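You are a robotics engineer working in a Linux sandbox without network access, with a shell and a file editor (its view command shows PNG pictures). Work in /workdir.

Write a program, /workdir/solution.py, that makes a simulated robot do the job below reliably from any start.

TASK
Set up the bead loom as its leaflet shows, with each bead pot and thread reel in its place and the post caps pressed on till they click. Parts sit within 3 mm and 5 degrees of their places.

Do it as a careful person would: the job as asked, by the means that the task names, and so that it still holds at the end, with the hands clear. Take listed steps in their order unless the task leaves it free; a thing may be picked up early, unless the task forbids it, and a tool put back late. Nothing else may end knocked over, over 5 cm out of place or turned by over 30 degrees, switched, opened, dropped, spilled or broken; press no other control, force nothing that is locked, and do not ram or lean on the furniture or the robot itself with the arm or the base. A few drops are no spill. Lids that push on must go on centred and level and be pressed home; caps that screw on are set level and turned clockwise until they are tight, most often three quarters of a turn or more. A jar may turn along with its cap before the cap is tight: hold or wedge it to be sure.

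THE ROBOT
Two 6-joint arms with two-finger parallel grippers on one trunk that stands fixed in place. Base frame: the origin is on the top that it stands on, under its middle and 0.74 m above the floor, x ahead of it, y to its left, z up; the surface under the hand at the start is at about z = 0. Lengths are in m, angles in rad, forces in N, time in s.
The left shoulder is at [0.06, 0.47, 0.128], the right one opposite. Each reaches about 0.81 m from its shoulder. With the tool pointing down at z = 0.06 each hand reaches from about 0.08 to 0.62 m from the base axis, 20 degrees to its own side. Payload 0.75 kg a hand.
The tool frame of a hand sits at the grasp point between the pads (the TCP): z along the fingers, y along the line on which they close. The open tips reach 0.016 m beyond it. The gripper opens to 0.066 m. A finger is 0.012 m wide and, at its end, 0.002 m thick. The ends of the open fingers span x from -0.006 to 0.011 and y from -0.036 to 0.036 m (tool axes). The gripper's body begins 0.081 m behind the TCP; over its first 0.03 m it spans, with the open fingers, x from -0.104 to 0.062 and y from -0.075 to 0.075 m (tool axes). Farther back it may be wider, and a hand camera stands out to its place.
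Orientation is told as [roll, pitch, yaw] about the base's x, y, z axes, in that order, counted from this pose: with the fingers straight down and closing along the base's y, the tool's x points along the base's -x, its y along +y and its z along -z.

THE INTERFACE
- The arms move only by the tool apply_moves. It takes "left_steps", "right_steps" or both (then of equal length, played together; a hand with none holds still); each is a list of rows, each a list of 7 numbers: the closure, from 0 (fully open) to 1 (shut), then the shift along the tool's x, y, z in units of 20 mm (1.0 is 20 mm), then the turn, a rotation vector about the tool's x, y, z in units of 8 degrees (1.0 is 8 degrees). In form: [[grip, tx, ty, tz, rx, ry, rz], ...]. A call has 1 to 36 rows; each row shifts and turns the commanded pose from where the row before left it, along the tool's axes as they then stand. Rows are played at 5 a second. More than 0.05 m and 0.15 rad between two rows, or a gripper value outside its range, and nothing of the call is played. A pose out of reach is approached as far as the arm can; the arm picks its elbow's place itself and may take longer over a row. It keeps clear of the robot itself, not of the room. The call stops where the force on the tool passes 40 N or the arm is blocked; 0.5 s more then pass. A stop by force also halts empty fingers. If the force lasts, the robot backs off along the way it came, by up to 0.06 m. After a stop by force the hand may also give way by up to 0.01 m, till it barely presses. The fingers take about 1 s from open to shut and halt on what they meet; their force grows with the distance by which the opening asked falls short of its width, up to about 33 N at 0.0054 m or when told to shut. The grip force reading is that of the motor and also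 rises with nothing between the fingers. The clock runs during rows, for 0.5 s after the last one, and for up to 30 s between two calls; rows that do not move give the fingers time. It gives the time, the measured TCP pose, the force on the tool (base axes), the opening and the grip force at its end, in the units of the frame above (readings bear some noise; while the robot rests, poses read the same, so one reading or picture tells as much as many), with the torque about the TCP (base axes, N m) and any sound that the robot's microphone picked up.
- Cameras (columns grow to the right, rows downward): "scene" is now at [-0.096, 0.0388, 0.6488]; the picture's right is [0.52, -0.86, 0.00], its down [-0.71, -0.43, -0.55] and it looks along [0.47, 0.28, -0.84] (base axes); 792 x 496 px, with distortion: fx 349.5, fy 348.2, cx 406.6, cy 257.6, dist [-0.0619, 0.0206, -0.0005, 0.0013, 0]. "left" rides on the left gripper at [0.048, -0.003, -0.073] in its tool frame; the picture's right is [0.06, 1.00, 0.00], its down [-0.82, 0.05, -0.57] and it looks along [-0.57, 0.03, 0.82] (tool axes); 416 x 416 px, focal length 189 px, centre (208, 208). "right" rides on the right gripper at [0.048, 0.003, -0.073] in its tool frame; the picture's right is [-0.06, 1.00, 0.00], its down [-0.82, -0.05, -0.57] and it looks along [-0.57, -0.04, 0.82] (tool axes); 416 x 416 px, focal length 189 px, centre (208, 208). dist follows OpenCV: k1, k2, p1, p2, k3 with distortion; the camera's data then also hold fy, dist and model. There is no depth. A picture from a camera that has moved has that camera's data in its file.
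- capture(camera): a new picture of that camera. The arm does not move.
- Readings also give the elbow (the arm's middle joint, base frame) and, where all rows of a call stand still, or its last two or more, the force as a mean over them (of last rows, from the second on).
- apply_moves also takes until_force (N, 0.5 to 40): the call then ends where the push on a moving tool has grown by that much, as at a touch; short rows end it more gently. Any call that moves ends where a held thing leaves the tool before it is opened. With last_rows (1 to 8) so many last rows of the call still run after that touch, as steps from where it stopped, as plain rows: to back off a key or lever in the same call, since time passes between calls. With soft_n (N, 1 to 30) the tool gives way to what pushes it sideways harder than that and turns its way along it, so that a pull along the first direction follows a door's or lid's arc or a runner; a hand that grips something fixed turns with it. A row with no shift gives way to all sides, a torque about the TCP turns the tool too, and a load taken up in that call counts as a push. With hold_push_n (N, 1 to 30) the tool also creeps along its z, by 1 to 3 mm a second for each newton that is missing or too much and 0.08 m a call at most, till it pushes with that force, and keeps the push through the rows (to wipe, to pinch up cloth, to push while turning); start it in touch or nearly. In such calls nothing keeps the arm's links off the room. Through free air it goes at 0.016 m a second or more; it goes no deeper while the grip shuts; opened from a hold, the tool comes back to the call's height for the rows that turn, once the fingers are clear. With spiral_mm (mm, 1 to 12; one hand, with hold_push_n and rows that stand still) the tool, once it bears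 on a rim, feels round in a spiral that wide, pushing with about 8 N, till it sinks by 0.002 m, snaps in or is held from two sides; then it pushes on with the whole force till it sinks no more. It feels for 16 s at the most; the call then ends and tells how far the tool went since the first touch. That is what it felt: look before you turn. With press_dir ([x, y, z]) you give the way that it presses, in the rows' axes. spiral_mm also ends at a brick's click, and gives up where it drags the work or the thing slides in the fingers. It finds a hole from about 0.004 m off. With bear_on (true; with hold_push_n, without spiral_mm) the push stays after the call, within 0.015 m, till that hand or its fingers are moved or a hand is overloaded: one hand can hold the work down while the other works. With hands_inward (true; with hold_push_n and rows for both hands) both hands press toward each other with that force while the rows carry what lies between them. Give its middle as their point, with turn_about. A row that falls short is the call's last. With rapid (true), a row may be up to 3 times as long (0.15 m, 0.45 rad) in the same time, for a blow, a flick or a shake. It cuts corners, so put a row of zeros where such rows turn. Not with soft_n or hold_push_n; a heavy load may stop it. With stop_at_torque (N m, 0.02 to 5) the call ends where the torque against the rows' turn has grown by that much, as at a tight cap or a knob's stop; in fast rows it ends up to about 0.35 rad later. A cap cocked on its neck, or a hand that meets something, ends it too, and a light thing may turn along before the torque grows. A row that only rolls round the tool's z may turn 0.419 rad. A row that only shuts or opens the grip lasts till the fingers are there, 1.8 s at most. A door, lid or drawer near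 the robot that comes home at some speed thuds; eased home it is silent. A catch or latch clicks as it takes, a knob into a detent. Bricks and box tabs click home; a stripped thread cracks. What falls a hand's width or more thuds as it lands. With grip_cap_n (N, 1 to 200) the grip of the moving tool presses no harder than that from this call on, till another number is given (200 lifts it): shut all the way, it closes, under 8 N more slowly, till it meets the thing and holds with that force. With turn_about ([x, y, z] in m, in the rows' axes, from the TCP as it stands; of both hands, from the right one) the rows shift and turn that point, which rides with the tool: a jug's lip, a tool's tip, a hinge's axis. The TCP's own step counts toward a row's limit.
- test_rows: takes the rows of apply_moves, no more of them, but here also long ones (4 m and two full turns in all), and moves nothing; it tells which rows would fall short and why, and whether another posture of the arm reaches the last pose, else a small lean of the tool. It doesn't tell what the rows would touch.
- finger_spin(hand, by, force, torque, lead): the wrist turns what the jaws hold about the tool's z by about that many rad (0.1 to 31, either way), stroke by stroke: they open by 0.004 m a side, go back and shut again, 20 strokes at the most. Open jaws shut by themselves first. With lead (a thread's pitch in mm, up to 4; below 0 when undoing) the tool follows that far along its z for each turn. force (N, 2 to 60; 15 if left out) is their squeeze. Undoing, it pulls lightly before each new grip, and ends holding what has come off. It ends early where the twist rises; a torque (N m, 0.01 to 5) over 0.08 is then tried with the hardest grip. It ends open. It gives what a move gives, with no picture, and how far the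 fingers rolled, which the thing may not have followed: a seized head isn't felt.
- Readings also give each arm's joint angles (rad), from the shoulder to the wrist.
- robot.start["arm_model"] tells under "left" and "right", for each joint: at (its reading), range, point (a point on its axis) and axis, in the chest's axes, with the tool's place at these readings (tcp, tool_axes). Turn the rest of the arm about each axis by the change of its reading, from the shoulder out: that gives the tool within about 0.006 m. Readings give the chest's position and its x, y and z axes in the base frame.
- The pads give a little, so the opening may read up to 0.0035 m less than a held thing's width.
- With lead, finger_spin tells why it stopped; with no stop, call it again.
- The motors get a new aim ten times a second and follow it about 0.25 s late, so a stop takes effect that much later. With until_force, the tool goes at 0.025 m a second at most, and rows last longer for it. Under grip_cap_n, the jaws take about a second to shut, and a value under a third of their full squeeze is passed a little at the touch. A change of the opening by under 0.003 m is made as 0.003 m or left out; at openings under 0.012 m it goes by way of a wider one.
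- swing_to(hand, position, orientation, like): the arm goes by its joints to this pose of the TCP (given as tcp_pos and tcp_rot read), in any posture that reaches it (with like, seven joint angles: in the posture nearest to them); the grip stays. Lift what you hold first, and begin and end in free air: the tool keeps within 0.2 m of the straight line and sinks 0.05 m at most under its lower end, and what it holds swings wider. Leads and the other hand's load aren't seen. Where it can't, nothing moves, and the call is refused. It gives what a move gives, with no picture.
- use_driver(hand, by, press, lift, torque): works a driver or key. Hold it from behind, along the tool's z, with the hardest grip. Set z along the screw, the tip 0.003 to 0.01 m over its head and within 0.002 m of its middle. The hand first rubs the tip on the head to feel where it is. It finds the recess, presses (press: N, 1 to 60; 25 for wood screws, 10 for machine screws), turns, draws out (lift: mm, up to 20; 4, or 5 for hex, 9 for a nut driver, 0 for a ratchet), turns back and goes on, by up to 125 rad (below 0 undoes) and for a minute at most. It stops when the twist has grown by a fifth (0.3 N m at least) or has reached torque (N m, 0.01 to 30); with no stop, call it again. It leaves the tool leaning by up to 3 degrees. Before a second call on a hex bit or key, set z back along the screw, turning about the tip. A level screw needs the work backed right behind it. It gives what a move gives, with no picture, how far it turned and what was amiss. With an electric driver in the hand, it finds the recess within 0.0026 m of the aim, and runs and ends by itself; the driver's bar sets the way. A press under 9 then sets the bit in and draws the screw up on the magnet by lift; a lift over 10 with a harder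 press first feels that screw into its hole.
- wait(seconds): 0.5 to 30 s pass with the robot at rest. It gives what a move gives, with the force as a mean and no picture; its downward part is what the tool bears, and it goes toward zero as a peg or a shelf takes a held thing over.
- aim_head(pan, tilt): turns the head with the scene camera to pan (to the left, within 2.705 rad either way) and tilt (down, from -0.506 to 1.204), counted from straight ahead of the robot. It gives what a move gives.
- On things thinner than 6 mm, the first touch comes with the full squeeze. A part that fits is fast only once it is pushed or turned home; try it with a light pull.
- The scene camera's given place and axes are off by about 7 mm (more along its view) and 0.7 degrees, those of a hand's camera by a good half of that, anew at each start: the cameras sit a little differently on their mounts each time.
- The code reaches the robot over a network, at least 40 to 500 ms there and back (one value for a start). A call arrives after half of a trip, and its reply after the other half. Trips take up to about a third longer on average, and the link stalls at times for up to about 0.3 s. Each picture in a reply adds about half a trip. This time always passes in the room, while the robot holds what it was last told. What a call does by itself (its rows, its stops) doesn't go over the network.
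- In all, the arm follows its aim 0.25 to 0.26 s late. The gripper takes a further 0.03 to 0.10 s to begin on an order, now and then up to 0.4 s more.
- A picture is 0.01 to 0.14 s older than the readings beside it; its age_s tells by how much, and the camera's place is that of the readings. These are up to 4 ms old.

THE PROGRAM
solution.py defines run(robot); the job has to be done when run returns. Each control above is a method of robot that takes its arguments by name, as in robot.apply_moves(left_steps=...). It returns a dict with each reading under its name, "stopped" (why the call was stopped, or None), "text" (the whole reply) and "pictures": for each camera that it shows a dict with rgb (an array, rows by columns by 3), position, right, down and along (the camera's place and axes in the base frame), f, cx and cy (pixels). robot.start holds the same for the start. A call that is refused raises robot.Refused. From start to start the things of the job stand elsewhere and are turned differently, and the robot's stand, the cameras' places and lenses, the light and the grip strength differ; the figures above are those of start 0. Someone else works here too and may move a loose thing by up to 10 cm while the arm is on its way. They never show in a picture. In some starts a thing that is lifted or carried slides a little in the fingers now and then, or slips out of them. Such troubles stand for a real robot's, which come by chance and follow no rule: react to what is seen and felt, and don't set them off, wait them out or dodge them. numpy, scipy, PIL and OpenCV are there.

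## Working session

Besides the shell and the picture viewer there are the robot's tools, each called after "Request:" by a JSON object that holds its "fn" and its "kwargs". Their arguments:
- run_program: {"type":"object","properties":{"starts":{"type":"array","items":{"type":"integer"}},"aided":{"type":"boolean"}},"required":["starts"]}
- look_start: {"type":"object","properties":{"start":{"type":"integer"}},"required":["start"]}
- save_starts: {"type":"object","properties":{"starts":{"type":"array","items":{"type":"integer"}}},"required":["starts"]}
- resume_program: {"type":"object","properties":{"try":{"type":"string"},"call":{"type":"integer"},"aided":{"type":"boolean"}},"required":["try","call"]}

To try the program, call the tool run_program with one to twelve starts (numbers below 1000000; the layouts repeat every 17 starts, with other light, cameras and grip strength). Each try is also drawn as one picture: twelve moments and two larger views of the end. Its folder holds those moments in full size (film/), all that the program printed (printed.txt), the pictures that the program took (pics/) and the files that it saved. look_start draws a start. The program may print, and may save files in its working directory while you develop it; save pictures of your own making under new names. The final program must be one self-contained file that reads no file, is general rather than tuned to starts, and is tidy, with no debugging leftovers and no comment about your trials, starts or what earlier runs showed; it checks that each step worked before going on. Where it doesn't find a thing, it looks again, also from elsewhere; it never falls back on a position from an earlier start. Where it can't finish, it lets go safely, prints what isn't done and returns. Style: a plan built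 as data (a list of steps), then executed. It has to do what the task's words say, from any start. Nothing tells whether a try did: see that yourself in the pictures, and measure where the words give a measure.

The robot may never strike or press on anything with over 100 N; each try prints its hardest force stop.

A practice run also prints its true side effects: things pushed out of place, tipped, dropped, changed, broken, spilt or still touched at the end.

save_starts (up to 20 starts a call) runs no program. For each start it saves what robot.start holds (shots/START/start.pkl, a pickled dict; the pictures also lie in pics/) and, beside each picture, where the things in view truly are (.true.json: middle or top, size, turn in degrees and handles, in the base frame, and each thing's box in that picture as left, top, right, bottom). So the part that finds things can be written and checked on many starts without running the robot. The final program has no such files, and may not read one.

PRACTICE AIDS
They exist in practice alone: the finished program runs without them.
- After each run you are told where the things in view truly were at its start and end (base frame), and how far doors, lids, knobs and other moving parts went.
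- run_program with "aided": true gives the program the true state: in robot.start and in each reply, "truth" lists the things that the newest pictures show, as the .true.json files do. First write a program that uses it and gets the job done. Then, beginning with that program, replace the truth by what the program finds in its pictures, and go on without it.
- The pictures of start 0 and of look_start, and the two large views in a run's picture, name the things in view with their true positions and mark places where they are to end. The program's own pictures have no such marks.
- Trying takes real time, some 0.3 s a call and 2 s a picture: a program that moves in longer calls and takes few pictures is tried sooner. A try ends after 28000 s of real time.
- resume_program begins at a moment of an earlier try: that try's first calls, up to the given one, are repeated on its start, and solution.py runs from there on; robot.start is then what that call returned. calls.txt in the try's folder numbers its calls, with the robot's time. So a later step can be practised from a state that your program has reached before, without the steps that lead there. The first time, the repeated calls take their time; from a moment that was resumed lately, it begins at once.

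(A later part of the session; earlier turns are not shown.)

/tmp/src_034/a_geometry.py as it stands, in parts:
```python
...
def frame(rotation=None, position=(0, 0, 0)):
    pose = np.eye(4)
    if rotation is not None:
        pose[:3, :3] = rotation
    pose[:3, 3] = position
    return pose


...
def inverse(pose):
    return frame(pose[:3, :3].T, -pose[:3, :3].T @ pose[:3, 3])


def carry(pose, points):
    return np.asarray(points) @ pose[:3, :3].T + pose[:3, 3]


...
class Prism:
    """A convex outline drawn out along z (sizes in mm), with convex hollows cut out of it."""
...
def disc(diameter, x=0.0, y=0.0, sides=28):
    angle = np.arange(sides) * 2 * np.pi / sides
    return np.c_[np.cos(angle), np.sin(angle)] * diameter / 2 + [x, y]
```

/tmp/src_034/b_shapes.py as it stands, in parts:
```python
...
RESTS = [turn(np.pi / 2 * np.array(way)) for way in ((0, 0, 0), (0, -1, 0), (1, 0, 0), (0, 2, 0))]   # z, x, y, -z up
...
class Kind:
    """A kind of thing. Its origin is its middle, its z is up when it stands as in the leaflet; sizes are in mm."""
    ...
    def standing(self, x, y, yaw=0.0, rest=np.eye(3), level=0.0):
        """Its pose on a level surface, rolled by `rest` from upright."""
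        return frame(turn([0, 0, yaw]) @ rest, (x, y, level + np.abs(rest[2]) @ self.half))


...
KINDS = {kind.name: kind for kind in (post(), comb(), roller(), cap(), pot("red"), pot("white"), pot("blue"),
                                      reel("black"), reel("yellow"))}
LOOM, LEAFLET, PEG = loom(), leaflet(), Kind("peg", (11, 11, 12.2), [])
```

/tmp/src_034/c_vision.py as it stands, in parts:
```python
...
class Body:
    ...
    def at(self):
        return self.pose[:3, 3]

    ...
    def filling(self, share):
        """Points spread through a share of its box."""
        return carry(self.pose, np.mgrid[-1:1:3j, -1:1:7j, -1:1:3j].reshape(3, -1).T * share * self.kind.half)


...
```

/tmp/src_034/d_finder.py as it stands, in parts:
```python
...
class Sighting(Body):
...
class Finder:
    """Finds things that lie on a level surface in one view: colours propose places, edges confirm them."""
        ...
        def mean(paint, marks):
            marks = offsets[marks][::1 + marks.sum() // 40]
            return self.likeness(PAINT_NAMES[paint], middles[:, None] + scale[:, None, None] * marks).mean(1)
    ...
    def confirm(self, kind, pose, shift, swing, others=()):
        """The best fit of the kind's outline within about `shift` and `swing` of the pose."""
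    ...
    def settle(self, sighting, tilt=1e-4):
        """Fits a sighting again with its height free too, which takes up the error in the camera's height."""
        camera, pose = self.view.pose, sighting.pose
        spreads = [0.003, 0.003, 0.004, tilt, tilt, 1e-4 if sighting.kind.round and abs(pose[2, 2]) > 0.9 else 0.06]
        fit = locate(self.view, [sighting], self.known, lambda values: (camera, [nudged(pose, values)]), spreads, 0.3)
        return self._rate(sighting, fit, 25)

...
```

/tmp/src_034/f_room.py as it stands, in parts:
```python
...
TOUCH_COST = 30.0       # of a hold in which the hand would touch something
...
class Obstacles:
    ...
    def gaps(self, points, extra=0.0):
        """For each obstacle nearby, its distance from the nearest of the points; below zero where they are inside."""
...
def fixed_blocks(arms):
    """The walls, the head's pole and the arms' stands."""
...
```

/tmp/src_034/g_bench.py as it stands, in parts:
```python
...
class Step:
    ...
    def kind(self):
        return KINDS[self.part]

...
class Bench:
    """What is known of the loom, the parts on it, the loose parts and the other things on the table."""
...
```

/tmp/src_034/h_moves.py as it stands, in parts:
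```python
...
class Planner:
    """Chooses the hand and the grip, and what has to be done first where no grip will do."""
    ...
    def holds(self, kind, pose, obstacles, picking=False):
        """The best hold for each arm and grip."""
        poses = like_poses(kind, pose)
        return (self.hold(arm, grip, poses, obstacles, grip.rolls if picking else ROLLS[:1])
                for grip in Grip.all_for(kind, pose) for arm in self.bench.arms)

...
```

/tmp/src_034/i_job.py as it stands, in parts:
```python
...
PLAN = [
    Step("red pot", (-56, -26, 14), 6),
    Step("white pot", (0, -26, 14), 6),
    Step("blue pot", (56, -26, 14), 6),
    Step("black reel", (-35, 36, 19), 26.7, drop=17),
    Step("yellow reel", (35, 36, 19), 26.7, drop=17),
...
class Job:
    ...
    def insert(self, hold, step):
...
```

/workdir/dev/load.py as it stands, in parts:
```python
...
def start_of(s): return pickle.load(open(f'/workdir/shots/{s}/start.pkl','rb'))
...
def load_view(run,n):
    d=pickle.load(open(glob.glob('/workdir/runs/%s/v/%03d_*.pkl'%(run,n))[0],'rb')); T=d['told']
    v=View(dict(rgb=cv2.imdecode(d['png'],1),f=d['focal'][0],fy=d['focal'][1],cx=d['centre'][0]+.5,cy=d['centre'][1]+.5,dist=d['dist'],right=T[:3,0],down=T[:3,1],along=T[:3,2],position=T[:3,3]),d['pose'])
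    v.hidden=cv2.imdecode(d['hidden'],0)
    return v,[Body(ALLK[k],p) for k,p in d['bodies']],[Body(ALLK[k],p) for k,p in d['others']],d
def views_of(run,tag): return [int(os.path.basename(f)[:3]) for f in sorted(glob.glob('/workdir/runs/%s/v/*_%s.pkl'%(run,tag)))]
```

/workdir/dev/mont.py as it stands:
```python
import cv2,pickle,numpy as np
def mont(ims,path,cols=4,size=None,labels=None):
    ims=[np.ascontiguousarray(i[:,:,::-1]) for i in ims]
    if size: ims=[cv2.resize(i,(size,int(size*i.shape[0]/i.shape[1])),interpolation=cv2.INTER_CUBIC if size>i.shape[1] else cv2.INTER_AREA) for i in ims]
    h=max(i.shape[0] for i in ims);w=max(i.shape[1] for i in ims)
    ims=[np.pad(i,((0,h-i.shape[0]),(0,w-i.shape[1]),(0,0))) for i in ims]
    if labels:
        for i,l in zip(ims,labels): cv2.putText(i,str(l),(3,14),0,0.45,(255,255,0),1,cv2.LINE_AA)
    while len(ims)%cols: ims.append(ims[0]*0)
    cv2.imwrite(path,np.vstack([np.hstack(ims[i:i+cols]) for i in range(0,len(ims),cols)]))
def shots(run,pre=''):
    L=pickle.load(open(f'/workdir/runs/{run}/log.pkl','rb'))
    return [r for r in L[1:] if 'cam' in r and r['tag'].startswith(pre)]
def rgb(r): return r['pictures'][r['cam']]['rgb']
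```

```bash
cd /workdir; cat src/b_shapes.py; cat dev/vm.py; cat > /tmp/q4.py <<'E'
import sys,glob; sys.path.insert(0,'/workdir/dev')
exec(open('/workdir/dev/load.py').read())
def crop(run,n,size=260,half=45):
    f=glob.glob('/workdir/runs/%s/v/%03d_*.pkl'%(run,n))[0]; d=pickle.load(open(f,'rb'))
    rgb=cv2.imdecode(d['png'],1); ov=cv2.imread(f[:-3]+'jpg')[:,:,::-1]
    p=carry(inverse(d['pose']),d['bodies'][0][1][:3,3]); c=p[:2]/p[2]*d['focal']+d['centre']
    a=cv2.getRectSubPix(rgb,(2*half,2*half),tuple(map(float,c))); b=cv2.getRectSubPix(np.ascontiguousarray(ov),(3*half,3*half),tuple(map(float,c*1.5+0.25)))
    return np.vstack([cv2.resize(x,(size,size),interpolation=cv2.INTER_CUBIC) for x in (a,b)])
if __name__=='__main__':
    run=sys.argv[1]; half=int(sys.argv[3]) if len(sys.argv)>3 else 45
    cv2.imwrite('/workdir/tmp/a.png',np.hstack([crop(run,int(n),half=half) for n in sys.argv[2].split(',')])[:,:,::-1])
E
python3 /tmp/q4.py 034_start126 9,10,11,12,17,19
```

```text
# ---------------------------------------------------------------- the kit

# Each paint's brightness, redness and yellowness against the table's (log units), and how far the last two vary.
PAINTS = {
    "table": (0.0, 0.0, 0.0, 0.04, 0.05), "pine": (0.35, -0.07, -0.01, 0.03, 0.04),
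    "pin": (0.0, -0.09, -0.02, 0.05, 0.06), "cherry": (-0.54, 0.31, 0.10, 0.08, 0.08),
    "mahogany": (-0.42, 0.27, 0.17, 0.07, 0.08), "walnut": (-0.66, 0.04, -0.09, 0.07, 0.08),
    "barrel": (-0.2, 0.24, 0.12, 0.06, 0.07), "steel": (0.1, -0.14, -0.19, 0.06, 0.06),
    "spring": (-0.2, -0.1, -0.18, 0.08, 0.07), "lid": (0.38, -0.14, -0.2, 0.07, 0.07),
    "white": (0.33, -0.13, -0.18, 0.06, 0.07), "paper": (0.35, -0.14, -0.17, 0.06, 0.07),
    "red": (-0.3, 0.55, -0.24, 0.25, 0.11), "blue": (-0.3, -0.42, -0.7, 0.18, 0.25),
    "yellow": (-0.2, 0.05, 0.8, 0.08, 0.25), "black": (-1.1, -0.13, -0.22, 0.06, 0.07),
    "finger": (-1.15, -0.12, -0.18, 0.06, 0.07),
}
GLARE = {"red": [(0.2, 0.2, -0.18, 0.1, 0.08)], "blue": [(0.15, -0.26, -0.42, 0.08, 0.08)],
         "white": [(0.45, -0.05, -0.08, 0.04, 0.04)], "lid": [(0.45, -0.05, -0.08, 0.05, 0.05)],
         "mahogany": [(-0.25, 0.18, 0.06, 0.04, 0.05)], "cherry": [(-0.25, 0.22, 0.0, 0.05, 0.05)]}
BOTH = (-1, 1)
ALONG_Y = frame(turn([-np.pi / 2, 0, 0]))
BOARD_TOP = 9.5
WIDEST_PART = 62        # mm that the fingers can take
RESTS = [turn(np.pi / 2 * np.array(way)) for way in ((0, 0, 0), (0, -1, 0), (1, 0, 0), (0, 2, 0))]   # z, x, y, -z up


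@dataclass(eq=False)
class Kind:
    """A kind of thing. Its origin is its middle, its z is up when it stands as in the leaflet; sizes are in mm."""
    name: str
    size: tuple
    solids: list
    round: bool = False
    period: float = np.pi       # the turn about z after which it looks the same

    @property
    def shape(self):
        return self.name.split()[-1]

    @property
    def half(self):
        return np.array(self.size) * MM / 2

    @property
    def rests(self):
        """The rolls from upright in which it can lie on a level surface and look different."""
        return [RESTS[number] for number in {"roller": [0], "reel": [0, 1], "pot": [0, 1, 3]}.get(self.shape, range(4))]

    def turns_from(self, up):
        """The quarter turns in the hand that it takes to stand it upright from where its axis `up` points upward."""
        if up[2] > 0.5 or self.shape == "roller":
            return 0
        return 1 if up[2] > -0.5 and np.abs(np.cross(up, UP)) @ self.size < WIDEST_PART else 2

    def standing(self, x, y, yaw=0.0, rest=np.eye(3), level=0.0):
        """Its pose on a level surface, rolled by `rest` from upright."""
        return frame(turn([0, 0, yaw]) @ rest, (x, y, level + np.abs(rest[2]) @ self.half))


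def post():
    slot, socket = Prism(oblong(9.2, 21.5), 6, 32), Prism(oblong(12, 12), -32, -19)
    return Kind("post", (25.6, 21.5, 64), [Prism(oblong(25.6, 21.5), -32, 32, "cherry", hollows=[slot, socket])])


def comb():
    solids = [Prism(oblong(21.5, 96), -30, 22, "mahogany"),
              Prism(disc(6.4, 0, -27, 10), -40.5, 40.5, "spring", ALONG_Y)]
    for side in BOTH:
        end = oblong(9.4, 5.6, 0, side * 43.3)
        solids += [Prism(end, 22, 29.5, "mahogany"), Prism(end, 29.5, 30, "steel")]
    return Kind("comb", (21.5, 96, 60), solids)


def roller():
    solids = [Prism(disc(20, sides=20), -33.2, 33.2, "barrel", ALONG_Y)]
    for side in BOTH:
        solids.append(Prism(disc(6.8, sides=12), *sorted((side * 33.2, side * 60.2)), "steel", ALONG_Y))
        solids.append(Prism(disc(23.6, sides=12), *sorted((side * 60.2, side * 75)), "walnut", ALONG_Y))
    return Kind("roller", (23, 150, 23), solids)


def pot(paint):
    solids = [Prism(disc(34.5), -14, 7, paint), Prism(disc(36), 7, 14, "lid"), Prism(disc(29), 14, 14.1, paint),
              Prism(disc(33), -14.1, -14, "lid")]
    return Kind(paint + " pot", (36, 36, 28), solids, True)


def reel(paint):
    core = Prism(disc(18.4, sides=20), -19, 19, "lid", hollows=[Prism(disc(6.9, sides=12), -19, 19)])
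    return Kind(paint + " reel", (29, 29, 38), [Prism(disc(29), -15, 15, paint), core], True)


def cap():
    socket = Prism(oblong(26.4, 22.4), -7.9, 0)
    return Kind("cap", (33.5, 29.5, 16), [Prism(oblong(33.5, 29.5), -7.9, 7.9, "walnut", hollows=[socket])])


def loom():
    """The loom's base: x runs along the board, and the rings are on its -y side."""
    top = BOARD_TOP
    solids = [Prism(oblong(333.7, 134), -top, top, "pine")]
    for a, b in itertools.product(BOTH, BOTH):
        solids.append(Prism(oblong(11, 11, a * 145, b * 46), top, top + 12.2, "cherry"))
        solids.append(Prism(disc(7.3, a * 102, b * 30, 14), top, top + 11.7, "cherry"))
    solids += [Prism(disc(5.3, a * 35, 36, 12), top, top + 26.7, "pin") for a in BOTH]
    for x in (-56, 0, 56):
        hollow = Prism(disc(37.7, x, -26), top, top + 6)
        solids.append(Prism(disc(44.7, x, -26), top, top + 6, "walnut", hollows=[hollow]))
    return Kind("loom", (334, 134, 2 * top), solids, period=2 * np.pi)


def leaflet():
    """A leaflet on its stand, leaning back along x."""
    wedge = Prism(oblong(174, 440), -126, 126, "paper", top_outline=oblong(2, 440, 86))
    return Kind("leaflet", (174, 440, 252), [wedge], period=2 * np.pi)


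def fingers(opening):
    """The two fingers' front halves in the tool frame."""
    def section(side, x0, x1, y0, y1):
        return oblong(x1 - x0, y1 - y0, (x0 + x1) / 2, side * (y0 + y1 + opening / MM) / 2)
    return [Prism(section(side, -22.4, 19, 5.7, 27.3), -41, 15.7, "finger",
                  top_outline=section(side, -2.05, 7.75, 0.1, 1.8)) for side in BOTH]


KINDS = {kind.name: kind for kind in (post(), comb(), roller(), cap(), pot("red"), pot("white"), pot("blue"),
                                      reel("black"), reel("yellow"))}
LOOM, LEAFLET, PEG = loom(), leaflet(), Kind("peg", (11, 11, 12.2), [])
import sys,glob,cv2,numpy as np
sys.path.insert(0,'/workdir/dev')
from mont import mont
# usage: vm.py cols size run:n,n run:n ...
ims=[];lab=[]
for a in sys.argv[3:]:
    run,ns=a.split(':')
    for n in ns.split(','):
        f=glob.glob('/workdir/runs/%s/v/%03d_*.jpg'%(run,int(n)))[0]; ims.append(cv2.imread(f)[:,:,::-1]); lab.append(run+' '+n)
mont(ims,'/workdir/tmp/a.png',int(sys.argv[1]),int(sys.argv[2]) or None,lab)
```

View /workdir/tmp/a.png

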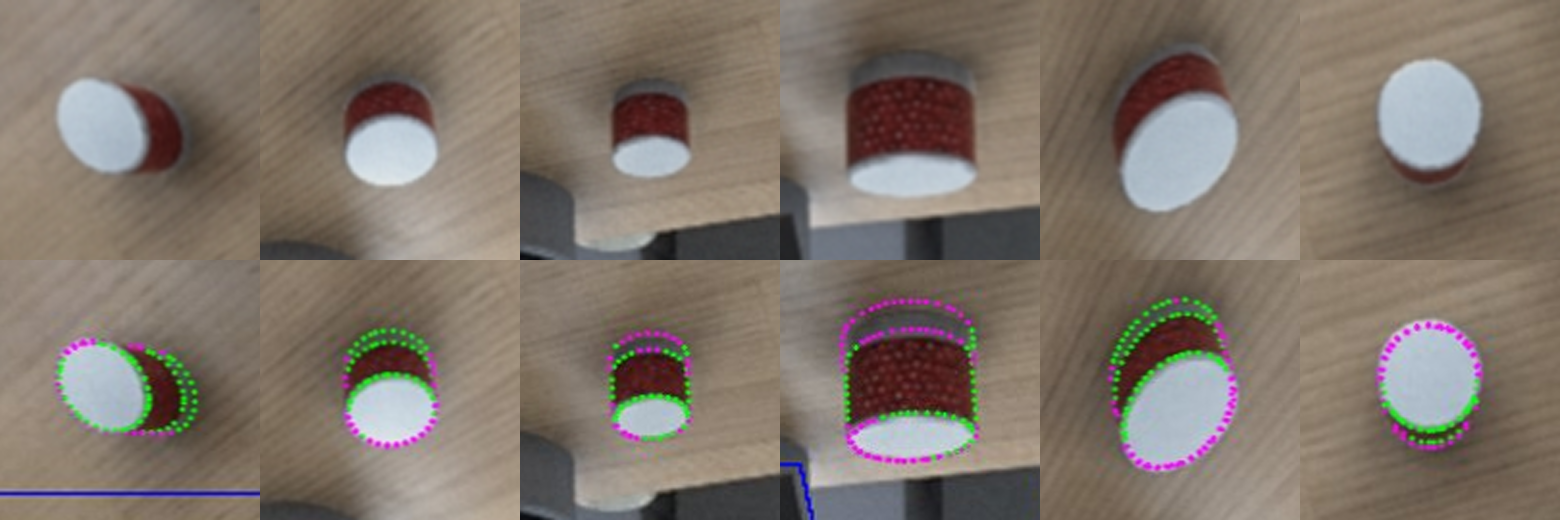

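```bash
cd /workdir; cat dev/load.py; sed -n '/^class Outline/,$p' src/c_vision.py
```

```text
import glob, sys, pickle, time
sys.path.insert(0,'/workdir/dev')
from mont import *
for _f in sorted(glob.glob('/workdir/src/[a-z]_*.py')):
    exec(compile(open(_f).read(),_f,'exec'))
np.set_printoptions(precision=2,suppress=True,linewidth=200)
def wrapped(angle, period=2 * np.pi): return (angle + period / 2) % period - period / 2
def draw(view,bodies,others=(),zoom=2,crop=None,match=2):
    im=cv2.resize(view.rgb,None,fx=zoom,fy=zoom,interpolation=cv2.INTER_CUBIC)
    o=Outline(view,bodies,others,3.0/zoom*1.5)
    if len(o.points):
        px=o.pixels(view.pose,[b.pose for b in bodies]); off,q=o.match(px,match)
        for p,f,k in zip(px,off,q):
            cv2.circle(im,tuple(np.rint(((p+0.5)*zoom-0.5)*4).astype(int).tolist()),3,(0,255,0) if k>0.3 and abs(f)<1 else (255,0,255),-1,cv2.LINE_AA,2)
    if crop is not None:
        x0,y0,x1,y1=[int(max(0,c*zoom)) for c in crop]; im=im[y0:y1,x0:x1]
    return im
def truth_pose(t): return upright(*t['centre'][:2],t['foot_top_z'][0],np.radians(t['yaw']))
def truth_kind(n):
    for k in('cap','post','comb','roller'):
        if k in n: return KINDS[k]
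    return KINDS.get(n.split()[0]+' '+n.split()[-1])
def truth_body(t):
    k=truth_kind(t['name'])
    return Body(k,upright(*t['centre'],np.radians(t['yaw']))) if k else Body(LOOM,LOOM.standing(*t['centre'][:2],np.radians(t['yaw'])))
def start_of(s): return pickle.load(open(f'/workdir/shots/{s}/start.pkl','rb'))
def truth_of(s):
    import json
    d=json.load(open(glob.glob(f'/workdir/shots/{s}/pics/*scene*.true.json')[0]))
    return d if isinstance(d,list) else [v for v in d.values() if isinstance(v,list)][0]
exec(open('/workdir/dev/hooks.py').read())
ALLK=dict(KINDS,loom=LOOM,leaflet=LEAFLET)
def load_view(run,n):
    d=pickle.load(open(glob.glob('/workdir/runs/%s/v/%03d_*.pkl'%(run,n))[0],'rb')); T=d['told']
    v=View(dict(rgb=cv2.imdecode(d['png'],1),f=d['focal'][0],fy=d['focal'][1],cx=d['centre'][0]+.5,cy=d['centre'][1]+.5,dist=d['dist'],right=T[:3,0],down=T[:3,1],along=T[:3,2],position=T[:3,3]),d['pose'])
    v.hidden=cv2.imdecode(d['hidden'],0)
    return v,[Body(ALLK[k],p) for k,p in d['bodies']],[Body(ALLK[k],p) for k,p in d['others']],d
def views_of(run,tag): return [int(os.path.basename(f)[:3]) for f in sorted(glob.glob('/workdir/runs/%s/v/*_%s.pkl'%(run,tag)))]
class Outline:
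    """Points on the edges of some bodies that a view should show, with the step in tone to expect at each."""

    def __init__(self, view, bodies, others=(), spacing=3.0):
        points, normals, owners = [], [], []
        for number, body in enumerate(bodies):
            to_camera = inverse(view.pose) @ body.pose
            eye = inverse(to_camera)[:3, 3]
            ends = np.vstack([solid.edges(eye) for solid in body.solids])
            local = carry(to_camera, ends)
            depth = np.maximum(local[:, :, 2].mean(1), 0.04)
            span = np.minimum(np.linalg.norm(np.diff(view.pixels(local), axis=1)[:, 0], axis=1),
                              2 * view.focal[0] * np.linalg.norm(ends[:, 1] - ends[:, 0], axis=1) / depth)
            count = np.diff(np.floor(np.r_[0, np.cumsum(span)] / spacing)).astype(int)
            edge = np.repeat(np.arange(len(ends)), count)
            share = (np.arange(len(edge)) - np.repeat(np.cumsum(count) - count, count) + 0.5) / count[edge]
            along = ends[edge, 1] - ends[edge, 0]
            spots = ends[edge, 0] + share[:, None] * along
            local = carry(to_camera, spots)
            pixels = view.pixels(local)
            way = view.pixels(carry(to_camera, spots + 1e-3 * along)) - pixels
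            keep = (local[:, 2] > 0.02) & view.shows(pixels)
            points.append(spots[keep])
            normals.append(way[keep, ::-1] * [1, -1] / np.linalg.norm(way[keep], axis=1)[:, None])
            owners.append(np.full(keep.sum(), number))
        self.view, self.bodies = view, bodies
        self.points, self.normals, self.owners = np.vstack(points), np.vstack(normals), np.concatenate(owners)
        self._keep_visible([*bodies, *others])

    def _keep_visible(self, scene):
        view, n = self.view, len(self.points)
        pixels = self.pixels(view.pose, [body.pose for body in self.bodies])
        world = self.in_frame(np.eye(4), [body.pose for body in self.bodies])
        distance = np.linalg.norm(world - view.pose[:3, 3], axis=1)
        offsets = np.array([-0.12, 0.12, -1.6, 1.6])[:, None, None]
        reach, normal, paint, owner = cast_rays(view, view.rays(pixels + offsets * self.normals), scene)
        reach, normal, paint, owner = (value.reshape(4, n, *value.shape[1:]) for value in (reach, normal, paint, owner))
        slack = 0.0012 + 0.006 * distance
        here = (np.abs(reach[:2] - distance) < slack) & (owner[:2] == self.owners)
        covered = (reach[:2] < distance - slack).any(0)
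        step = PAINT_TONES[paint[1]] - PAINT_TONES[paint[0]]
        contrast = np.linalg.norm(step / TONE_SPREAD, axis=1)
        self.plain = contrast < 0.8
        folded = ((normal[0] * normal[1]).sum(1) < 0.7) | ~here.all(0)
        clear = (paint[2:] == paint[:2]).all(0)
        self.strength = np.where(self.plain, 0.35, np.clip(contrast / 3, 0.35, 1)) * np.where(clear, 1, 0.4)
        self.detector = np.where(self.plain[:, None], [1 / 0.3, 0, 0],
                                 step / TONE_SPREAD ** 2 / np.maximum(contrast, 0.1)[:, None] ** 2)
        self.paints = paint[:2].T
        self.select(here.any(0) & ~covered & (~self.plain | (folded & clear)))

    def select(self, keep):
        for name in ("points", "normals", "owners", "plain", "strength", "detector", "paints"):
            setattr(self, name, getattr(self, name)[keep])

    def in_frame(self, outer, poses):
        local = np.empty_like(self.points)
        back = inverse(outer)
        for number, pose in enumerate(poses):
            mine = self.owners == number
            local[mine] = carry(back @ pose, self.points[mine])
        return local

    def pixels(self, camera, poses):
        return self.view.pixels(self.in_frame(camera, poses))

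    def response(self, pixels, blur):
        """How much the picture at pixels[i, j] looks like edge point i; about 1 for a full match."""
        grid = pixels.astype(np.float32)
        along_x, along_y = (cv2.remap(steps, grid, None, cv2.INTER_LINEAR) for steps in self.view.steps(blur))
        value = (np.einsum("ijk,ik->ij", along_x, (self.detector * self.normals[:, :1]).astype(np.float32))
                 + np.einsum("ijk,ik->ij", along_y, (self.detector * self.normals[:, 1:]).astype(np.float32)))
        return np.where(self.plain[:, None], np.abs(value), value)

    def match(self, pixels, reach):
        """Each point's offset along its normal to the likeliest edge nearby, and how good that edge is."""
        offsets = np.arange(-np.ceil(2 * reach) - 2, np.ceil(2 * reach) + 2.5) / 2
        grid = np.float32(pixels[:, None] + offsets[:, None] * self.normals[:, None])
        profile, points = self.response(grid, 0.6), np.arange(len(pixels))
        middle = profile[:, 2:-2]
        peak = (middle >= profile[:, 1:-3]) & (middle > profile[:, 3:-1]) & (middle > 0.15)
        nearness = np.exp(-0.5 * (offsets[2:-2] / (0.8 * reach)) ** 2)
        best = np.where(peak, np.minimum(middle, 1.0) * nearness, 0).argmax(1)
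        quality = np.where(peak, np.clip(middle / 0.5, 0, 1), 0)[points, best]
        profile *= cv2.remap(self.view.light, grid, None, cv2.INTER_LINEAR)
        before, top, after = (profile[points, best + step] for step in (0, 2, 4))
        summit = np.clip(0.5 * (before - after) / np.minimum(before - 2 * top + after, -1e-6), -0.9, 0.9)
        offset = offsets[best + 2] + summit
        return np.where(quality > 0, offset, 0), quality


@dataclass
class Fit:
    values: np.ndarray      # the fitted unknowns
    spread: np.ndarray      # their covariance
    support: np.ndarray     # for each body, the share of its outline that the picture bears out
    seen: np.ndarray        # for each body, how much outline is in view


def place_all(view, bodies, model, values):
    view.pose, poses = model(values)
    for body, pose in zip(bodies, poses):
        body.pose = pose


def search(view, bodies, others, model, trials, blur, spacing=4.0):
    """Scores rows of trial values, all near the first one, by how well the bodies' outlines meet edges."""
    place_all(view, bodies, model, trials[0])
    outline = Outline(view, bodies, others, spacing)
    if len(outline.points) < 6:
        return np.zeros(len(trials))
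    start = outline.in_frame(*model(trials[0]))
    slopes = np.stack([(outline.in_frame(*model(trials[0] + step)) - start) / 1e-4
                       for step in np.eye(trials.shape[1]) * 1e-4], 1).astype(np.float32)
    scores = []
    for moves in np.array_split(trials - trials[0], 1 + len(trials) * len(start) // 100000):
        local = start[:, None].astype(np.float32) + moves.astype(np.float32) @ slopes
        scores.append(outline.strength @ np.clip(outline.response(view.pixels(local), blur), -0.2, 0.7))
    return np.concatenate(scores) / (0.7 * outline.strength.sum())


def refine(view, bodies, others, model, values, prior, reaches=(5, 3, 2, 1.5), mean=None, trust=1.0):
    """Fits the unknowns of `model` (values -> camera pose, body poses) to the edges; `prior` is their covariance."""
    values, spacing = np.array(values, float), 2.5
    mean = np.zeros(len(values)) if mean is None else mean
    firmness = np.linalg.inv(np.diag(np.square(prior)) if np.ndim(prior) == 1 else prior)
    system = firmness
    for reach in reaches:
        place_all(view, bodies, model, values)
        outline = Outline(view, bodies, others, spacing)
        if len(outline.points) < 4:
            return Fit(values, np.linalg.inv(firmness), np.zeros(len(bodies)), np.zeros(len(bodies)))
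        pixels = outline.pixels(*model(values))
        offset, quality = outline.match(pixels, reach)
        slope = np.stack([((outline.pixels(*model(values + step)) - pixels) * outline.normals).sum(1) / 1e-5
                          for step in np.eye(len(values)) * 1e-5], 1)
        change = np.zeros(len(values))
        for scale in (reach, reach / 2, reach / 3, reach / 3):
            weight = trust * outline.strength * quality / (1 + ((offset - slope @ change) / scale) ** 2) ** 2
            system = firmness + slope.T * weight @ slope
            change = np.linalg.solve(system, slope.T * weight @ offset - firmness @ (values - mean))
        values += change
    place_all(view, bodies, model, values)
    borne = outline.strength * quality * (np.abs(offset - slope @ change) < 1.0)
    seen = np.bincount(outline.owners, outline.strength, len(bodies))
    return Fit(values, np.linalg.inv(system), np.bincount(outline.owners, borne, len(bodies)) / np.maximum(seen, 1e-6),
               seen * spacing)


def locate(view, bodies, others, model, prior, trust=1.0):
    """Like refine, but first searches, from coarse to fine, as far as the prior lets the outline stray."""
    prior = np.diag(np.square(prior)) if np.ndim(prior) == 1 else prior
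    root, values = np.linalg.cholesky(prior), np.zeros(len(prior))
    place_all(view, bodies, model, values)
    outline = Outline(view, bodies, others, 6.0)
    if len(outline.points) < len(prior):
        return refine(view, bodies, others, model, values, prior, trust=trust)
    pixels = outline.pixels(*model(values))
    slope = np.stack([(outline.pixels(*model(1e-3 * way)) - pixels).ravel() / 1e-3 for way in root.T], 1)
    _, sizes, ways = np.linalg.svd(slope / np.sqrt(len(pixels)), full_matrices=False)
    reach, per_pixel = 2.7 * sizes, ways @ root.T / np.maximum(sizes, 1e-6)[:, None]
    while reach.max() > 3.5:
        step = 2.0
        while np.prod(2 * np.round(reach / step) + 1) > 5000:
            step *= 1.1
        moves = lattice(0 * reach, **{f"v{k}": (half, step) for k, half in enumerate(reach)})
        trials = values + moves @ per_pixel
        scores = search(view, bodies, others, model, trials, round(step / 2), max(4.0, step))
        values = trials[(scores - 0.004 * (np.linalg.solve(root, trials.T) ** 2).sum(0)).argmax()]
        reach = np.minimum(reach, 1.2 * step)
    return refine(view, bodies, others, model, values, prior, (4, 3, 2, 1.5), trust=trust)


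def lattice(start, **axes):
    """Trial values: `start`, then a grid about it; axes are given as v<index>=(half width, step)."""
    start = np.asarray(start, float)
    ticks = [np.arange(-round(half / step), round(half / step) + 1) * step for half, step in axes.values()]
    grid = np.zeros((int(np.prod([len(t) for t in ticks])), len(start)))
    grid[:, [int(name[1:]) for name in axes]] = np.stack(np.meshgrid(*ticks), -1).reshape(len(grid), -1)
    return np.vstack([start, start + grid])
```

```bash
cd /workdir; cat > /tmp/q5.py <<'E'
import sys,glob; sys.path.insert(0,'/workdir/dev')
exec(open('/workdir/dev/load.py').read())
def variants(paint):
    top=[Prism(disc(36), 7, 14, "lid"), Prism(disc(29), 14, 14.1, paint)]
    return [Kind(paint+' pot',(36,36,28),s,True) for s in (
      [Prism(disc(34.5), -14, 7, paint),*top,Prism(disc(33), -14.1, -14, "lid")],
      [Prism(disc(34.5), -14, 7, paint),*top,Prism(disc(34.5), -14.1, -14, "lid")],
      [Prism(disc(34.5), -12.5, 7, paint),*top,Prism(disc(34.5), -14, -12.5, "lid")],
      [Prism(disc(34.5), -13, 7, paint),*top,Prism(disc(34.8), -14, -13, "lid")])]
def test(run,n,flat=False):
    v,b,o,d=load_view(run,n); f=Finder(v,[x for x in o if x.kind is not LEAFLET]); out=[]
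    pose=b[0].pose
    if flat: pose=b[0].kind.standing(*b[0].at[:2],0,RESTS[3])
    for k in variants(b[0].kind.name.split()[0]):
        s=f.settle(f.confirm(k,pose,0.008,0)); u=f.settle(Sighting(k,s.pose@frame(RESTS[3]))); out.append((s.support,s.merit,s.evidence,u.evidence))
    return np.array(out)
for n in (9,10,11,12,17,19): print(n,test('034_start126',n,True).round(2).tolist())
R={}
for run in sorted(glob.glob('/workdir/runs/033_*')):
    run=os.path.basename(run)
    for n in views_of(run,'spot')[:7]:
        name=pickle.load(open(glob.glob('/workdir/runs/%s/v/%03d_*.pkl'%(run,n))[0],'rb'))['bodies'][0][0]
        if 'pot' in name: R.setdefault(name,[]).append(test(run,n))
for k,r in R.items(): print(k,len(r),np.mean(r,0).round(2).tolist(),np.min(r,0)[:,0])
E
python3 /tmp/q5.py
```

```text
9 [[0.39, 0.3, -9.32, -19.23], [0.62, 0.49, 39.56, 4.67], [0.83, 0.66, 65.62, -22.53], [0.83, 0.66, 55.66, -22.01]]
10 [[0.39, 0.31, -8.26, -20.87], [0.64, 0.51, 39.05, 9.51], [0.87, 0.72, 66.4, -22.97], [0.87, 0.72, 59.99, -30.23]]
11 [[0.43, 0.31, -2.57, -14.7], [0.56, 0.4, 17.7, 9.43], [0.76, 0.55, 38.31, -5.58], [0.74, 0.54, 36.52, -4.81]]
12 [[0.44, 0.29, -1.45, -11.52], [0.52, 0.34, 14.83, -5.9], [0.72, 0.49, 54.69, 15.66], [0.62, 0.41, 31.68, -14.46]]
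17 [[0.41, 0.33, -9.5, -28.72], [0.57, 0.47, 37.95, 11.53], [0.81, 0.7, 89.81, -35.8], [0.8, 0.69, 71.25, -27.19]]
19 [[0.41, 0.34, -6.83, -8.12], [0.79, 0.7, 91.25, -6.35], [0.74, 0.66, 56.96, -16.33], [0.72, 0.64, 42.15, -23.82]]
red pot 18 [[0.88, 0.8, 115.9, -3.78], [0.86, 0.78, 134.97, 18.73], [0.85, 0.77, 114.02, 18.04], [0.84, 0.76, 105.66, 5.74]] [0.7 0.7 0.7 0.7]
white pot 15 [[0.91, 0.9, 67.11, 26.84], [0.9, 0.89, 83.31, 101.83], [0.9, 0.88, 62.37, 61.29], [0.9, 0.88, 64.77, 58.1]] [0.71 0.66 0.72 0.71]
blue pot 13 [[0.82, 0.77, 107.55, -17.56], [0.79, 0.74, 111.1, 30.15], [0.81, 0.76, 107.23, 15.23], [0.81, 0.75, 106.27, 16.2]] [0.65 0.53 0.63 0.65]
```

```bash
cd /workdir; grep -v "creep\|err \[.*err \[" runs/034_start129/log.txt | awk '$1>=1180' | cut -c1-200 | grep -v "_loom\|held first\|entered\|at entry" | head -60; echo ------; grep -v "creep\|err \[.*err \[" runs/034_start130/log.txt | awk '$1>=380 && $1<600' | cut -c1-200 | grep -v "_loom\|held first\|entered\|at entry" | head -40
```

```text
1181 c558 159_spot merit 0.72 support 0.79 moved [-0.2 0.2 -0.8 | -0.0 0.0 -0.3] roller err [-0.6 -0.7 -1.3] -0.3
1184 c561 160_spot merit 0.74 support 0.85 moved [0.2 -0.0 0.4 | -0.0 0.0 0.1] roller err [-0.4 -0.7 -0.8] -0.2
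1191 c566 gripped width 19.5 off [0.6 1.0 -0.3 | -0.0 -0.0 -0.1]
1191 c566 way out [24.0 0.0 0.0]
1194 c567 -- put final cost 0.4
1227 c578 spiral [-0.5 0.9 -0.9 | -2.2 -0.3 0.1] roller [0.267, -0.03, 0.061] yaw -90 z [0.048, 0.074] [-0.7, -0.9, 7.3] [[-0.0015, 0.0024, -0.0007]]
1231 c580 let go roller [0.267, -0.031, 0.061] yaw -90 z [0.047, 0.075]
1231 c581 164_check roller at 145, 0 mm support 0.78 off [-0.1 0.7 0.1 | -0.0 0.1 -0.0] roller err [1.8 -0.3 -0.2] 0.2
1231 c581 == cap at -145, -46 mm   final left from [456.8 55.1 8.0] width 34 place [0.0 0.0 2.5] tilt 0>0 lean -12 roll 0.00 cost 39.2 0.7 0.0 cpu 341
1244 c584 165_spot merit 0.85 support 0.90 moved [-0.8 1.0 1.4 | 0.0 -0.0 0.2] cap err [1.0 0.1 1.4] 0.7
1247 c587 166_spot merit 0.82 support 0.99 moved [0.2 0.8 0.5 | 0.0 -0.0 -0.2] cap err [1.2 0.9 1.8] 0.5
1253 c591 gripped width 33.1 off [1.3 -1.0 1.2 | -0.4 -0.5 -0.4]
1253 c591 way out [0.0 -12.0 0.0]
1255 c592 -- put final cost 0.6
1269 c601 at corner [0.7 0.7 0. ] [5.8 -5.2 11.0 | 14.1 14.1 -0.1] cap [0.227, 0.253, 0.094] yaw 88 z [0.079, 0.109]
1274 c602 hooked [0.5 -0.5 1.4 | -0.1 -0.4 0.0] cap [0.222, 0.257, 0.084] yaw 90 z [0.076, 0.093] [-5.0, 8.6, 8.9]
1277 c604 let go cap [0.222, 0.258, 0.084] yaw 90 z [0.076, 0.092]
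1288 c610 !! apply_moves  {'heard': 'snap'}
1288 c610 pressed 16 [0.2 -0.7 0.1 | -0.5 -0.5 -0.0] [-2.2, 3.1, 10.5] ['snap'] cap [0.222, 0.258, 0.083] yaw 90 z [0.075, 0.091]
1290 c612 == cap at -145, 46 mm   RELAY to [415.0 25.0 8.0] right from [446.5 -15.1 8.0] width 30 place [0.0 0.0 2.5] tilt 0>0 lean -24 roll 0.00 cost 43.1 2.3 6.7 cpu 357
1311 c616 170_spot merit 0.89 support 1.00 moved [-0.7 1.2 0.3 | 0.0 -0.0 0.3] cap err [226.7 190.1 0.3] 28.0
1314 c619 171_spot merit 0.89 support 1.00 moved [-0.1 0.2 -0.1 | 0.0 0.0 -0.1] cap err [226.7 190.3 0.2] 27.9
1321 c623 gripped width 29.1 off [-0.0 1.7 0.0 | 0.1 -0.3 -0.1]
1323 c624 -- put RELAY at [440.0 25.0 8.0] cost 2.6
1331 c626 172_held  cap err [214.6 -230.6 49.1] -59.2
1339 c631 stood [-1.3 1.7 -0.0 | 0.3 -0.0 0.5]
1343 c633 == cap at -145, 46 mm   final left from [438.7 26.8 8.0] width 34 place [0.0 0.0 2.5] tilt 0>0 lean -12 roll 0.00 cost 0.4 0.7 0.0 cpu 363
1351 c637 173_spot merit 0.78 support 0.93 moved [0.2 -0.7 1.3 | 0.0 0.0 -0.0] cap err [217.0 -231.9 -73.7] -60.0
1354 c640 174_spot merit 0.77 support 0.95 moved [0.4 0.5 -0.4 | 0.0 0.0 -0.1] cap err [217.4 -231.4 -74.1] -60.2
1361 c644 gripped width 33.1 off [0.7 -0.9 -0.4 | -0.3 -0.1 -0.3]
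1363 c645 -- put final cost 0.7
1376 c654 at corner [0.7 0.7 0. ] [5.1 -4.6 10.6 | 14.3 14.2 0.2] 
1380 c655 hooked [0.1 -0.2 1.3 | -0.6 -0.6 -0.5]  [-5.6, 6.5, 5.0]
1384 c657 let go 
1393 c663 !! apply_moves  {'heard': 'snap'}
1393 c663 pressed 16 [0.6 0.7 0.3 | -0.2 -0.3 -0.2] [-2.8, 3.0, 11.4] ['snap'] 
1396 c665 == cap at 145, -46 mm   final right from [219.0 -205.2 8.0] width 30 place [0.0 0.0 2.5] tilt 0>0 lean -36 roll 0.00 cost 2.4 2.9 0.0 cpu 366
1410 c670 178_spot merit 0.81 support 1.00 moved [2.6 0.5 0.1 | 0.0 -0.0 1.0] cap err [2.6 -0.7 0.1] 0.7
1414 c673 179_spot merit 0.67 support 1.00 moved [-0.3 -0.6 0.0 | 0.0 -0.0 -0.2] cap err [2.3 -1.3 0.1] 0.5
1420 c677 gripped width 29.1 off [0.4 0.4 0.7 | 0.4 -0.0 0.1]
1422 c678 -- put final cost 2.4
1436 c687 at corner [-0.7  0.7  0. ] [5.5 5.6 11.5 | -14.2 13.9 0.2] cap [0.226, -0.026, 0.095] yaw 92 z [0.08, 0.111]
1440 c688 hooked [-1.8 0.3 3.2 | 0.3 -0.5 0.1] cap [0.219, -0.031, 0.087] yaw 90 z [0.079, 0.095] [-2.6, -6.1, 1.0]
1442 c689 pushed [0.8 5.7 2.7 | 1.8 -1.0 0.1] cap [0.222, -0.025, 0.086] yaw 90 z [0.078, 0.095] [-0.6, -3.9, 11.8]
1446 c691 let go cap [0.222, -0.032, 0.084] yaw 90 z [0.076, 0.092]
1458 c698 !! apply_moves  {'heard': 'snap'}
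1458 c698 pressed 16 [-1.0 0.6 -0.3 | 1.0 -0.4 0.1] [0.9, 1.7, 19.5] ['snap'] cap [0.222, -0.03, 0.083] yaw 90 z [0.075, 0.092]
1461 c700 == cap at 145, 46 mm   final left from [132.7 75.8 8.0] width 30 place [0.0 0.0 2.5] tilt 0>0 lean -24 roll 0.00 cost 83.9 2.1 0.0 cpu 368
1477 c705 183_spot merit 0.88 support 1.00 moved [1.5 -0.7 0.9 | -0.0 -0.0 0.6] cap err [-87.8 106.1 -74.1] 57.0
1480 c708 184_spot merit 0.76 support 0.97 moved [-83.6 34.5 -0.6 | 0.0 0.0 -11.1] cap err [-171.4 140.6 -74.7] 45.9
1482 c709 == cap at 145, 46 mm NO WAY [50.6 109.6 8.3]
1482 c709 SETBACK no way was found to bring the cap to its place
1496 c714 185_survey missing [] leaflets 2 merits comb:0.48 cap:0.84 cpu 369
1496 c714 == cap at 145, 46 mm NO WAY [49.7 109.9 8.0]
1496 c714 SETBACK no way was found to bring the cap to its place
1496 c715 186_survey missing [] leaflets 2 merits comb:0.48 cap:0.84 cpu 370
1496 c715 == cap at 145, 46 mm NO WAY [49.7 109.8 8.0]
1496 c715 SETBACK no way was found to bring the cap to its place
1496 c716 187_survey missing [] leaflets 2 merits comb:0.48 cap:0.85 cpu 370
1496 c716 == cap at 145, 46 mm NO WAY [49.7 109.8 8.0]
------
 381 c220 049_spot merit 0.78 support 0.99 moved [-0.3 0.3 0.1 | 0.0 -0.0 0.1] cap err [25.6 313.4 0.8] 10.8
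 388 c224 gripped width 29.0 off [-0.3 0.2 0.2 | 0.1 0.2 -0.0]
 390 c225 -- put RELAY at [440.0 475.0 8.0] cost 0.1
 398 c229 DROPPED cap at [276.3 231.5 146.4]
 398 c229 SETBACK the cap has slipped out of the fingers
 407 c234 050_survey missing ['cap'] leaflets 2 merits cap:0.86 post:0.86 post:0.84 roller:0.82 cpu 28
 411 c236 051_survey missing ['cap'] leaflets 2 merits cap:0.86 post:0.86 post:0.84 roller:0.82 cpu 29
 414 c238 052_survey missing ['cap'] leaflets 2 merits cap:0.86 post:0.86 post:0.84 roller:0.82 cpu 29
 414 c238 == post at -145, -46 mm   final left from [382.4 335.6 32.0] width 22 place [0.0 0.0 5.0] tilt 0>0 lean 0 roll 0.00 cost 0.1 0.1 0.0 cpu 31
 418 c240 053_spot merit 0.74 support 0.85 moved [-1.3 0.4 1.3 | 0.0 -0.0 1.1] post err [1.2 1.1 1.3] 0.3
 421 c243 054_spot merit 0.77 support 0.85 moved [-0.3 -0.3 -0.1 | -0.0 -0.0 -0.0] post err [0.8 0.8 1.3] 0.3
 430 c248 gripped width 21.3 off [-0.5 -0.1 -1.9 | -0.2 0.1 -0.2]
 432 c249 -- put final cost 0.1
 450 c261 let go post [0.222, 0.225, 0.051] yaw 94 z [0.019, 0.083]
 450 c262 058_check post at -145, -46 mm support 0.89 off [-0.1 0.4 0.1 | 0.2 -0.2 0.0] post err [1.6 0.1 0.1] 0.5
 450 c262 == post at -145, 46 mm   final left from [251.0 462.3 32.0] width 22 place [0.0 0.0 5.0] tilt 0>0 lean 0 roll 0.00 cost 0.1 0.1 0.0 cpu 32
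 455 c264 059_spot merit 0.76 support 0.92 moved [-1.3 0.9 0.9 | 0.0 -0.0 -0.1] post err [0.7 0.2 0.9] 0.4
 458 c267 060_spot merit 0.82 support 0.97 moved [-0.5 0.1 0.3 | 0.0 -0.0 -0.0] post err [0.2 0.3 1.2] 0.4
 467 c272 gripped width 21.3 off [0.4 0.4 -0.5 | -0.1 0.1 0.1]
 469 c273 -- put final cost 0.1
 487 c285 let go post [0.313, 0.231, 0.051] yaw 94 z [0.019, 0.083]
 487 c286 064_check post at -145, 46 mm support 0.82 off [0.0 -0.1 0.1 | 0.3 0.1 -0.1] post err [2.5 0.6 0.1] 0.4
 487 c286 == post at 145, -46 mm   final left from [460.0 305.9 32.0] width 22 place [0.0 0.0 5.0] tilt 0>0 lean -12 roll 0.00 cost 0.4 0.8 0.0 cpu 34
 493 c288 065_spot merit 0.92 support 0.96 moved [-1.5 0.3 0.6 | 0.0 -0.0 1.1] post err [1.4 1.2 0.6] 0.2
 496 c291 066_spot merit 0.87 support 0.97 moved [-0.8 -0.1 0.4 | 0.0 -0.0 -0.3] post err [0.7 1.1 1.1] -0.1
 505 c296 gripped width 21.0 off [-0.6 0.7 -1.8 | 0.0 -0.0 0.1]
 507 c297 -- put final cost 0.8
 529 c309 let go post [0.242, -0.064, 0.051] yaw -86 z [0.019, 0.083]
 529 c310 070_check post at 145, -46 mm support 0.99 off [-0.2 0.2 0.2 | -0.0 -0.1 0.1] post err [3.9 -0.3 0.2] 0.5
 529 c310 == post at 145, 46 mm   final left from [284.8 391.2 32.0] width 22 place [0.0 0.0 5.0] tilt 0>0 lean -24 roll 0.00 cost 0.7 0.6 0.0 cpu 35
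 535 c312 071_spot merit 0.78 support 0.98 moved [-1.5 0.6 0.4 | -0.0 0.0 -0.6] post err [1.3 0.8 0.4] 0.7
 538 c315 072_spot merit 0.72 support 0.96 moved [0.5 -0.2 0.3 | -0.0 0.0 -0.0] post err [1.8 0.6 0.7] 0.7
 547 c320 gripped width 21.0 off [-0.2 -0.3 -0.9 | -0.1 -0.1 -0.3]
 549 c321 -- put final cost 0.6
 570 c333 let go post [0.334, -0.058, 0.051] yaw -86 z [0.019, 0.083]
 570 c334 076_check post at 145, 46 mm support 0.88 off [0.1 0.2 0.3 | 0.0 -0.2 0.1] post err [3.8 1.0 0.3] 0.4
 570 c334 == roller at -145, 0 mm   final left from [391.7 221.5 11.5] width 20 place [0.0 0.0 -1.6] tilt 9>9 lean 0 roll 0.00 cost 0.2 0.6 0.0 cpu 38
 574 c336 077_spot merit 0.87 support 0.95 moved [-2.7 0.1 0.2 | 0.0 -0.0 -0.2] roller err [2.0 0.6 -0.3] 0.6
 578 c339 078_spot merit 0.73 support 0.82 moved [0.2 -0.4 0.3 | 0.0 -0.0 0.1] roller err [2.2 0.2 -0.0] 0.7
 586 c344 gripped width 19.8 off [0.6 -0.8 -0.3 | -0.3 -0.1 -0.2]
```

```bash
cd /workdir; cat > /tmp/q6.py <<'E'
import sys,glob; sys.path.insert(0,'/workdir/dev')
exec(open('/workdir/dev/load.py').read())
class R: start=start_of(0); Refused=Exception
b=Bench(R,PLAN); P=Planner(b)
for a in b.arms: a.wall=0.65
ob=Obstacles(fixed_blocks(b.arms))
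xs=[0.02,0.04,0.06,0.08,0.10,0.13]; ys=np.arange(0.33,-0.34,-0.06)
for name in sys.argv[1:]:
    k=KINDS[name]; print(name,'rows x, cols y',ys); t=time.time()
    for x in xs:
        row=[]
        for y in ys:
            n=0; tot=0
            for yaw in ([0] if k.round else np.arange(9)*np.pi/9):
                body=Body(k,k.standing(x,y,yaw))
                if ob.gaps(body.filling(1)).min()<0.01: continue
                tot+=1; n+=not any(h.cost<TOUCH_COST for h in P.holds(k,body.pose,ob,True))
            row.append('%d/%d'%(n,tot) if n else ' . ' if tot else ' # ')
        print('%.2f'%x,' '.join(row))
    print(time.time()-t)
E
python3 /tmp/q6.py cap post "red pot" "black reel" comb roller
```

```text
cap rows x, cols y [ 0.33  0.27  0.21  0.15  0.09  0.03 -0.03 -0.09 -0.15 -0.21 -0.27 -0.33]
0.02 3/3 5/9 2/9 3/9 5/9  #   #  5/9 3/9 2/9 5/9 3/3
0.04  #  4/9 1/9 1/9 2/9  #   #  2/9 1/9 1/9 4/9  # 
0.06  #  2/9  .   .  1/9  #   #  1/9  .   .  2/9  # 
0.08  #  2/9  .   .   .   .   .   .   .   .  2/9  # 
0.10 2/3  .   .   .   .   .   .   .   .   .   .  2/3
0.13  .   .   .   .   .   .   .   .   .   .   .   . 
1.1019432544708252
post rows x, cols y [ 0.33  0.27  0.21  0.15  0.09  0.03 -0.03 -0.09 -0.15 -0.21 -0.27 -0.33]
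0.02 1/9  .   .   .   .   #   #   .   .   .   .  1/9
0.04  .   .   .   .   .   #   #   .   .   .   .   . 
0.06  .   .   .   .   .   #   #   .   .   .   .   . 
0.08  .   .   .   .   .   .   .   .   .   .   .   . 
0.10  .   .   .   .   .   .   .   .   .   .   .   . 
0.13  .   .   .   .   .   .   .   .   .   .   .   . 
2.5553207397460938
red pot rows x, cols y [ 0.33  0.27  0.21  0.15  0.09  0.03 -0.03 -0.09 -0.15 -0.21 -0.27 -0.33]
0.02  #   .   .   .   .   #   #   .   .   .   .   # 
0.04  #   .   .   .   .   #   #   .   .   .   .   # 
0.06  #   .   .   .   .   #   #   .   .   .   .   # 
0.08  #   .   .   .   .   .   .   .   .   .   .   # 
0.10  #   .   .   .   .   .   .   .   .   .   .   # 
0.13  .   .   .   .   .   .   .   .   .   .   .   . 
0.29434919357299805
black reel rows x, cols y [ 0.33  0.27  0.21  0.15  0.09  0.03 -0.03 -0.09 -0.15 -0.21 -0.27 -0.33]
0.02 1/1  .   .   .   .   #   #   .   .   .   .  1/1
0.04  #   .   .   .   .   #   #   .   .   .   .   # 
0.06  #   .   .   .   .   #   #   .   .   .   .   # 
0.08  #   .   .   .   .   .   .   .   .   .   .   # 
0.10  .   .   .   .   .   .   .   .   .   .   .   . 
0.13  .   .   .   .   .   .   .   .   .   .   .   . 
0.3375060558319092
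comb rows x, cols y [ 0.33  0.27  0.21  0.15  0.09  0.03 -0.03 -0.09 -0.15 -0.21 -0.27 -0.33]
0.02  .   .   .   .   .   #   #   .   .   .   .   . 
0.04  .   .   .   .   .   #   #   .   .   .   .   . 
0.06 1/2  .   .   .   .   #   #   .   .   .   .  1/2
0.08 1/1  .   .   .   .   .   .   .   .   .   .  1/1
0.10  .   .   .   .   .   .   .   .   .   .   .   . 
0.13  .   .   .   .   .   .   .   .   .   .   .   . 
1.7831809520721436
roller rows x, cols y [ 0.33  0.27  0.21  0.15  0.09  0.03 -0.03 -0.09 -0.15 -0.21 -0.27 -0.33]
0.02  .   .   .  1/9  .   #   #   .  1/9  .   .   . 
0.04  .   .   .   .   .   #   #   .   .   .   .   . 
0.06  #   .   .   .   .   #   #   .   .   .   .   # 
0.08  .   .   .   .   .   .   .   .   .   .   .   . 
0.10  .   .   .   .   .   .   .   .   .   .   .   . 
0.13  .   .   .   .   .   .   .   .   .   .   .   . 
4.330569267272949
```

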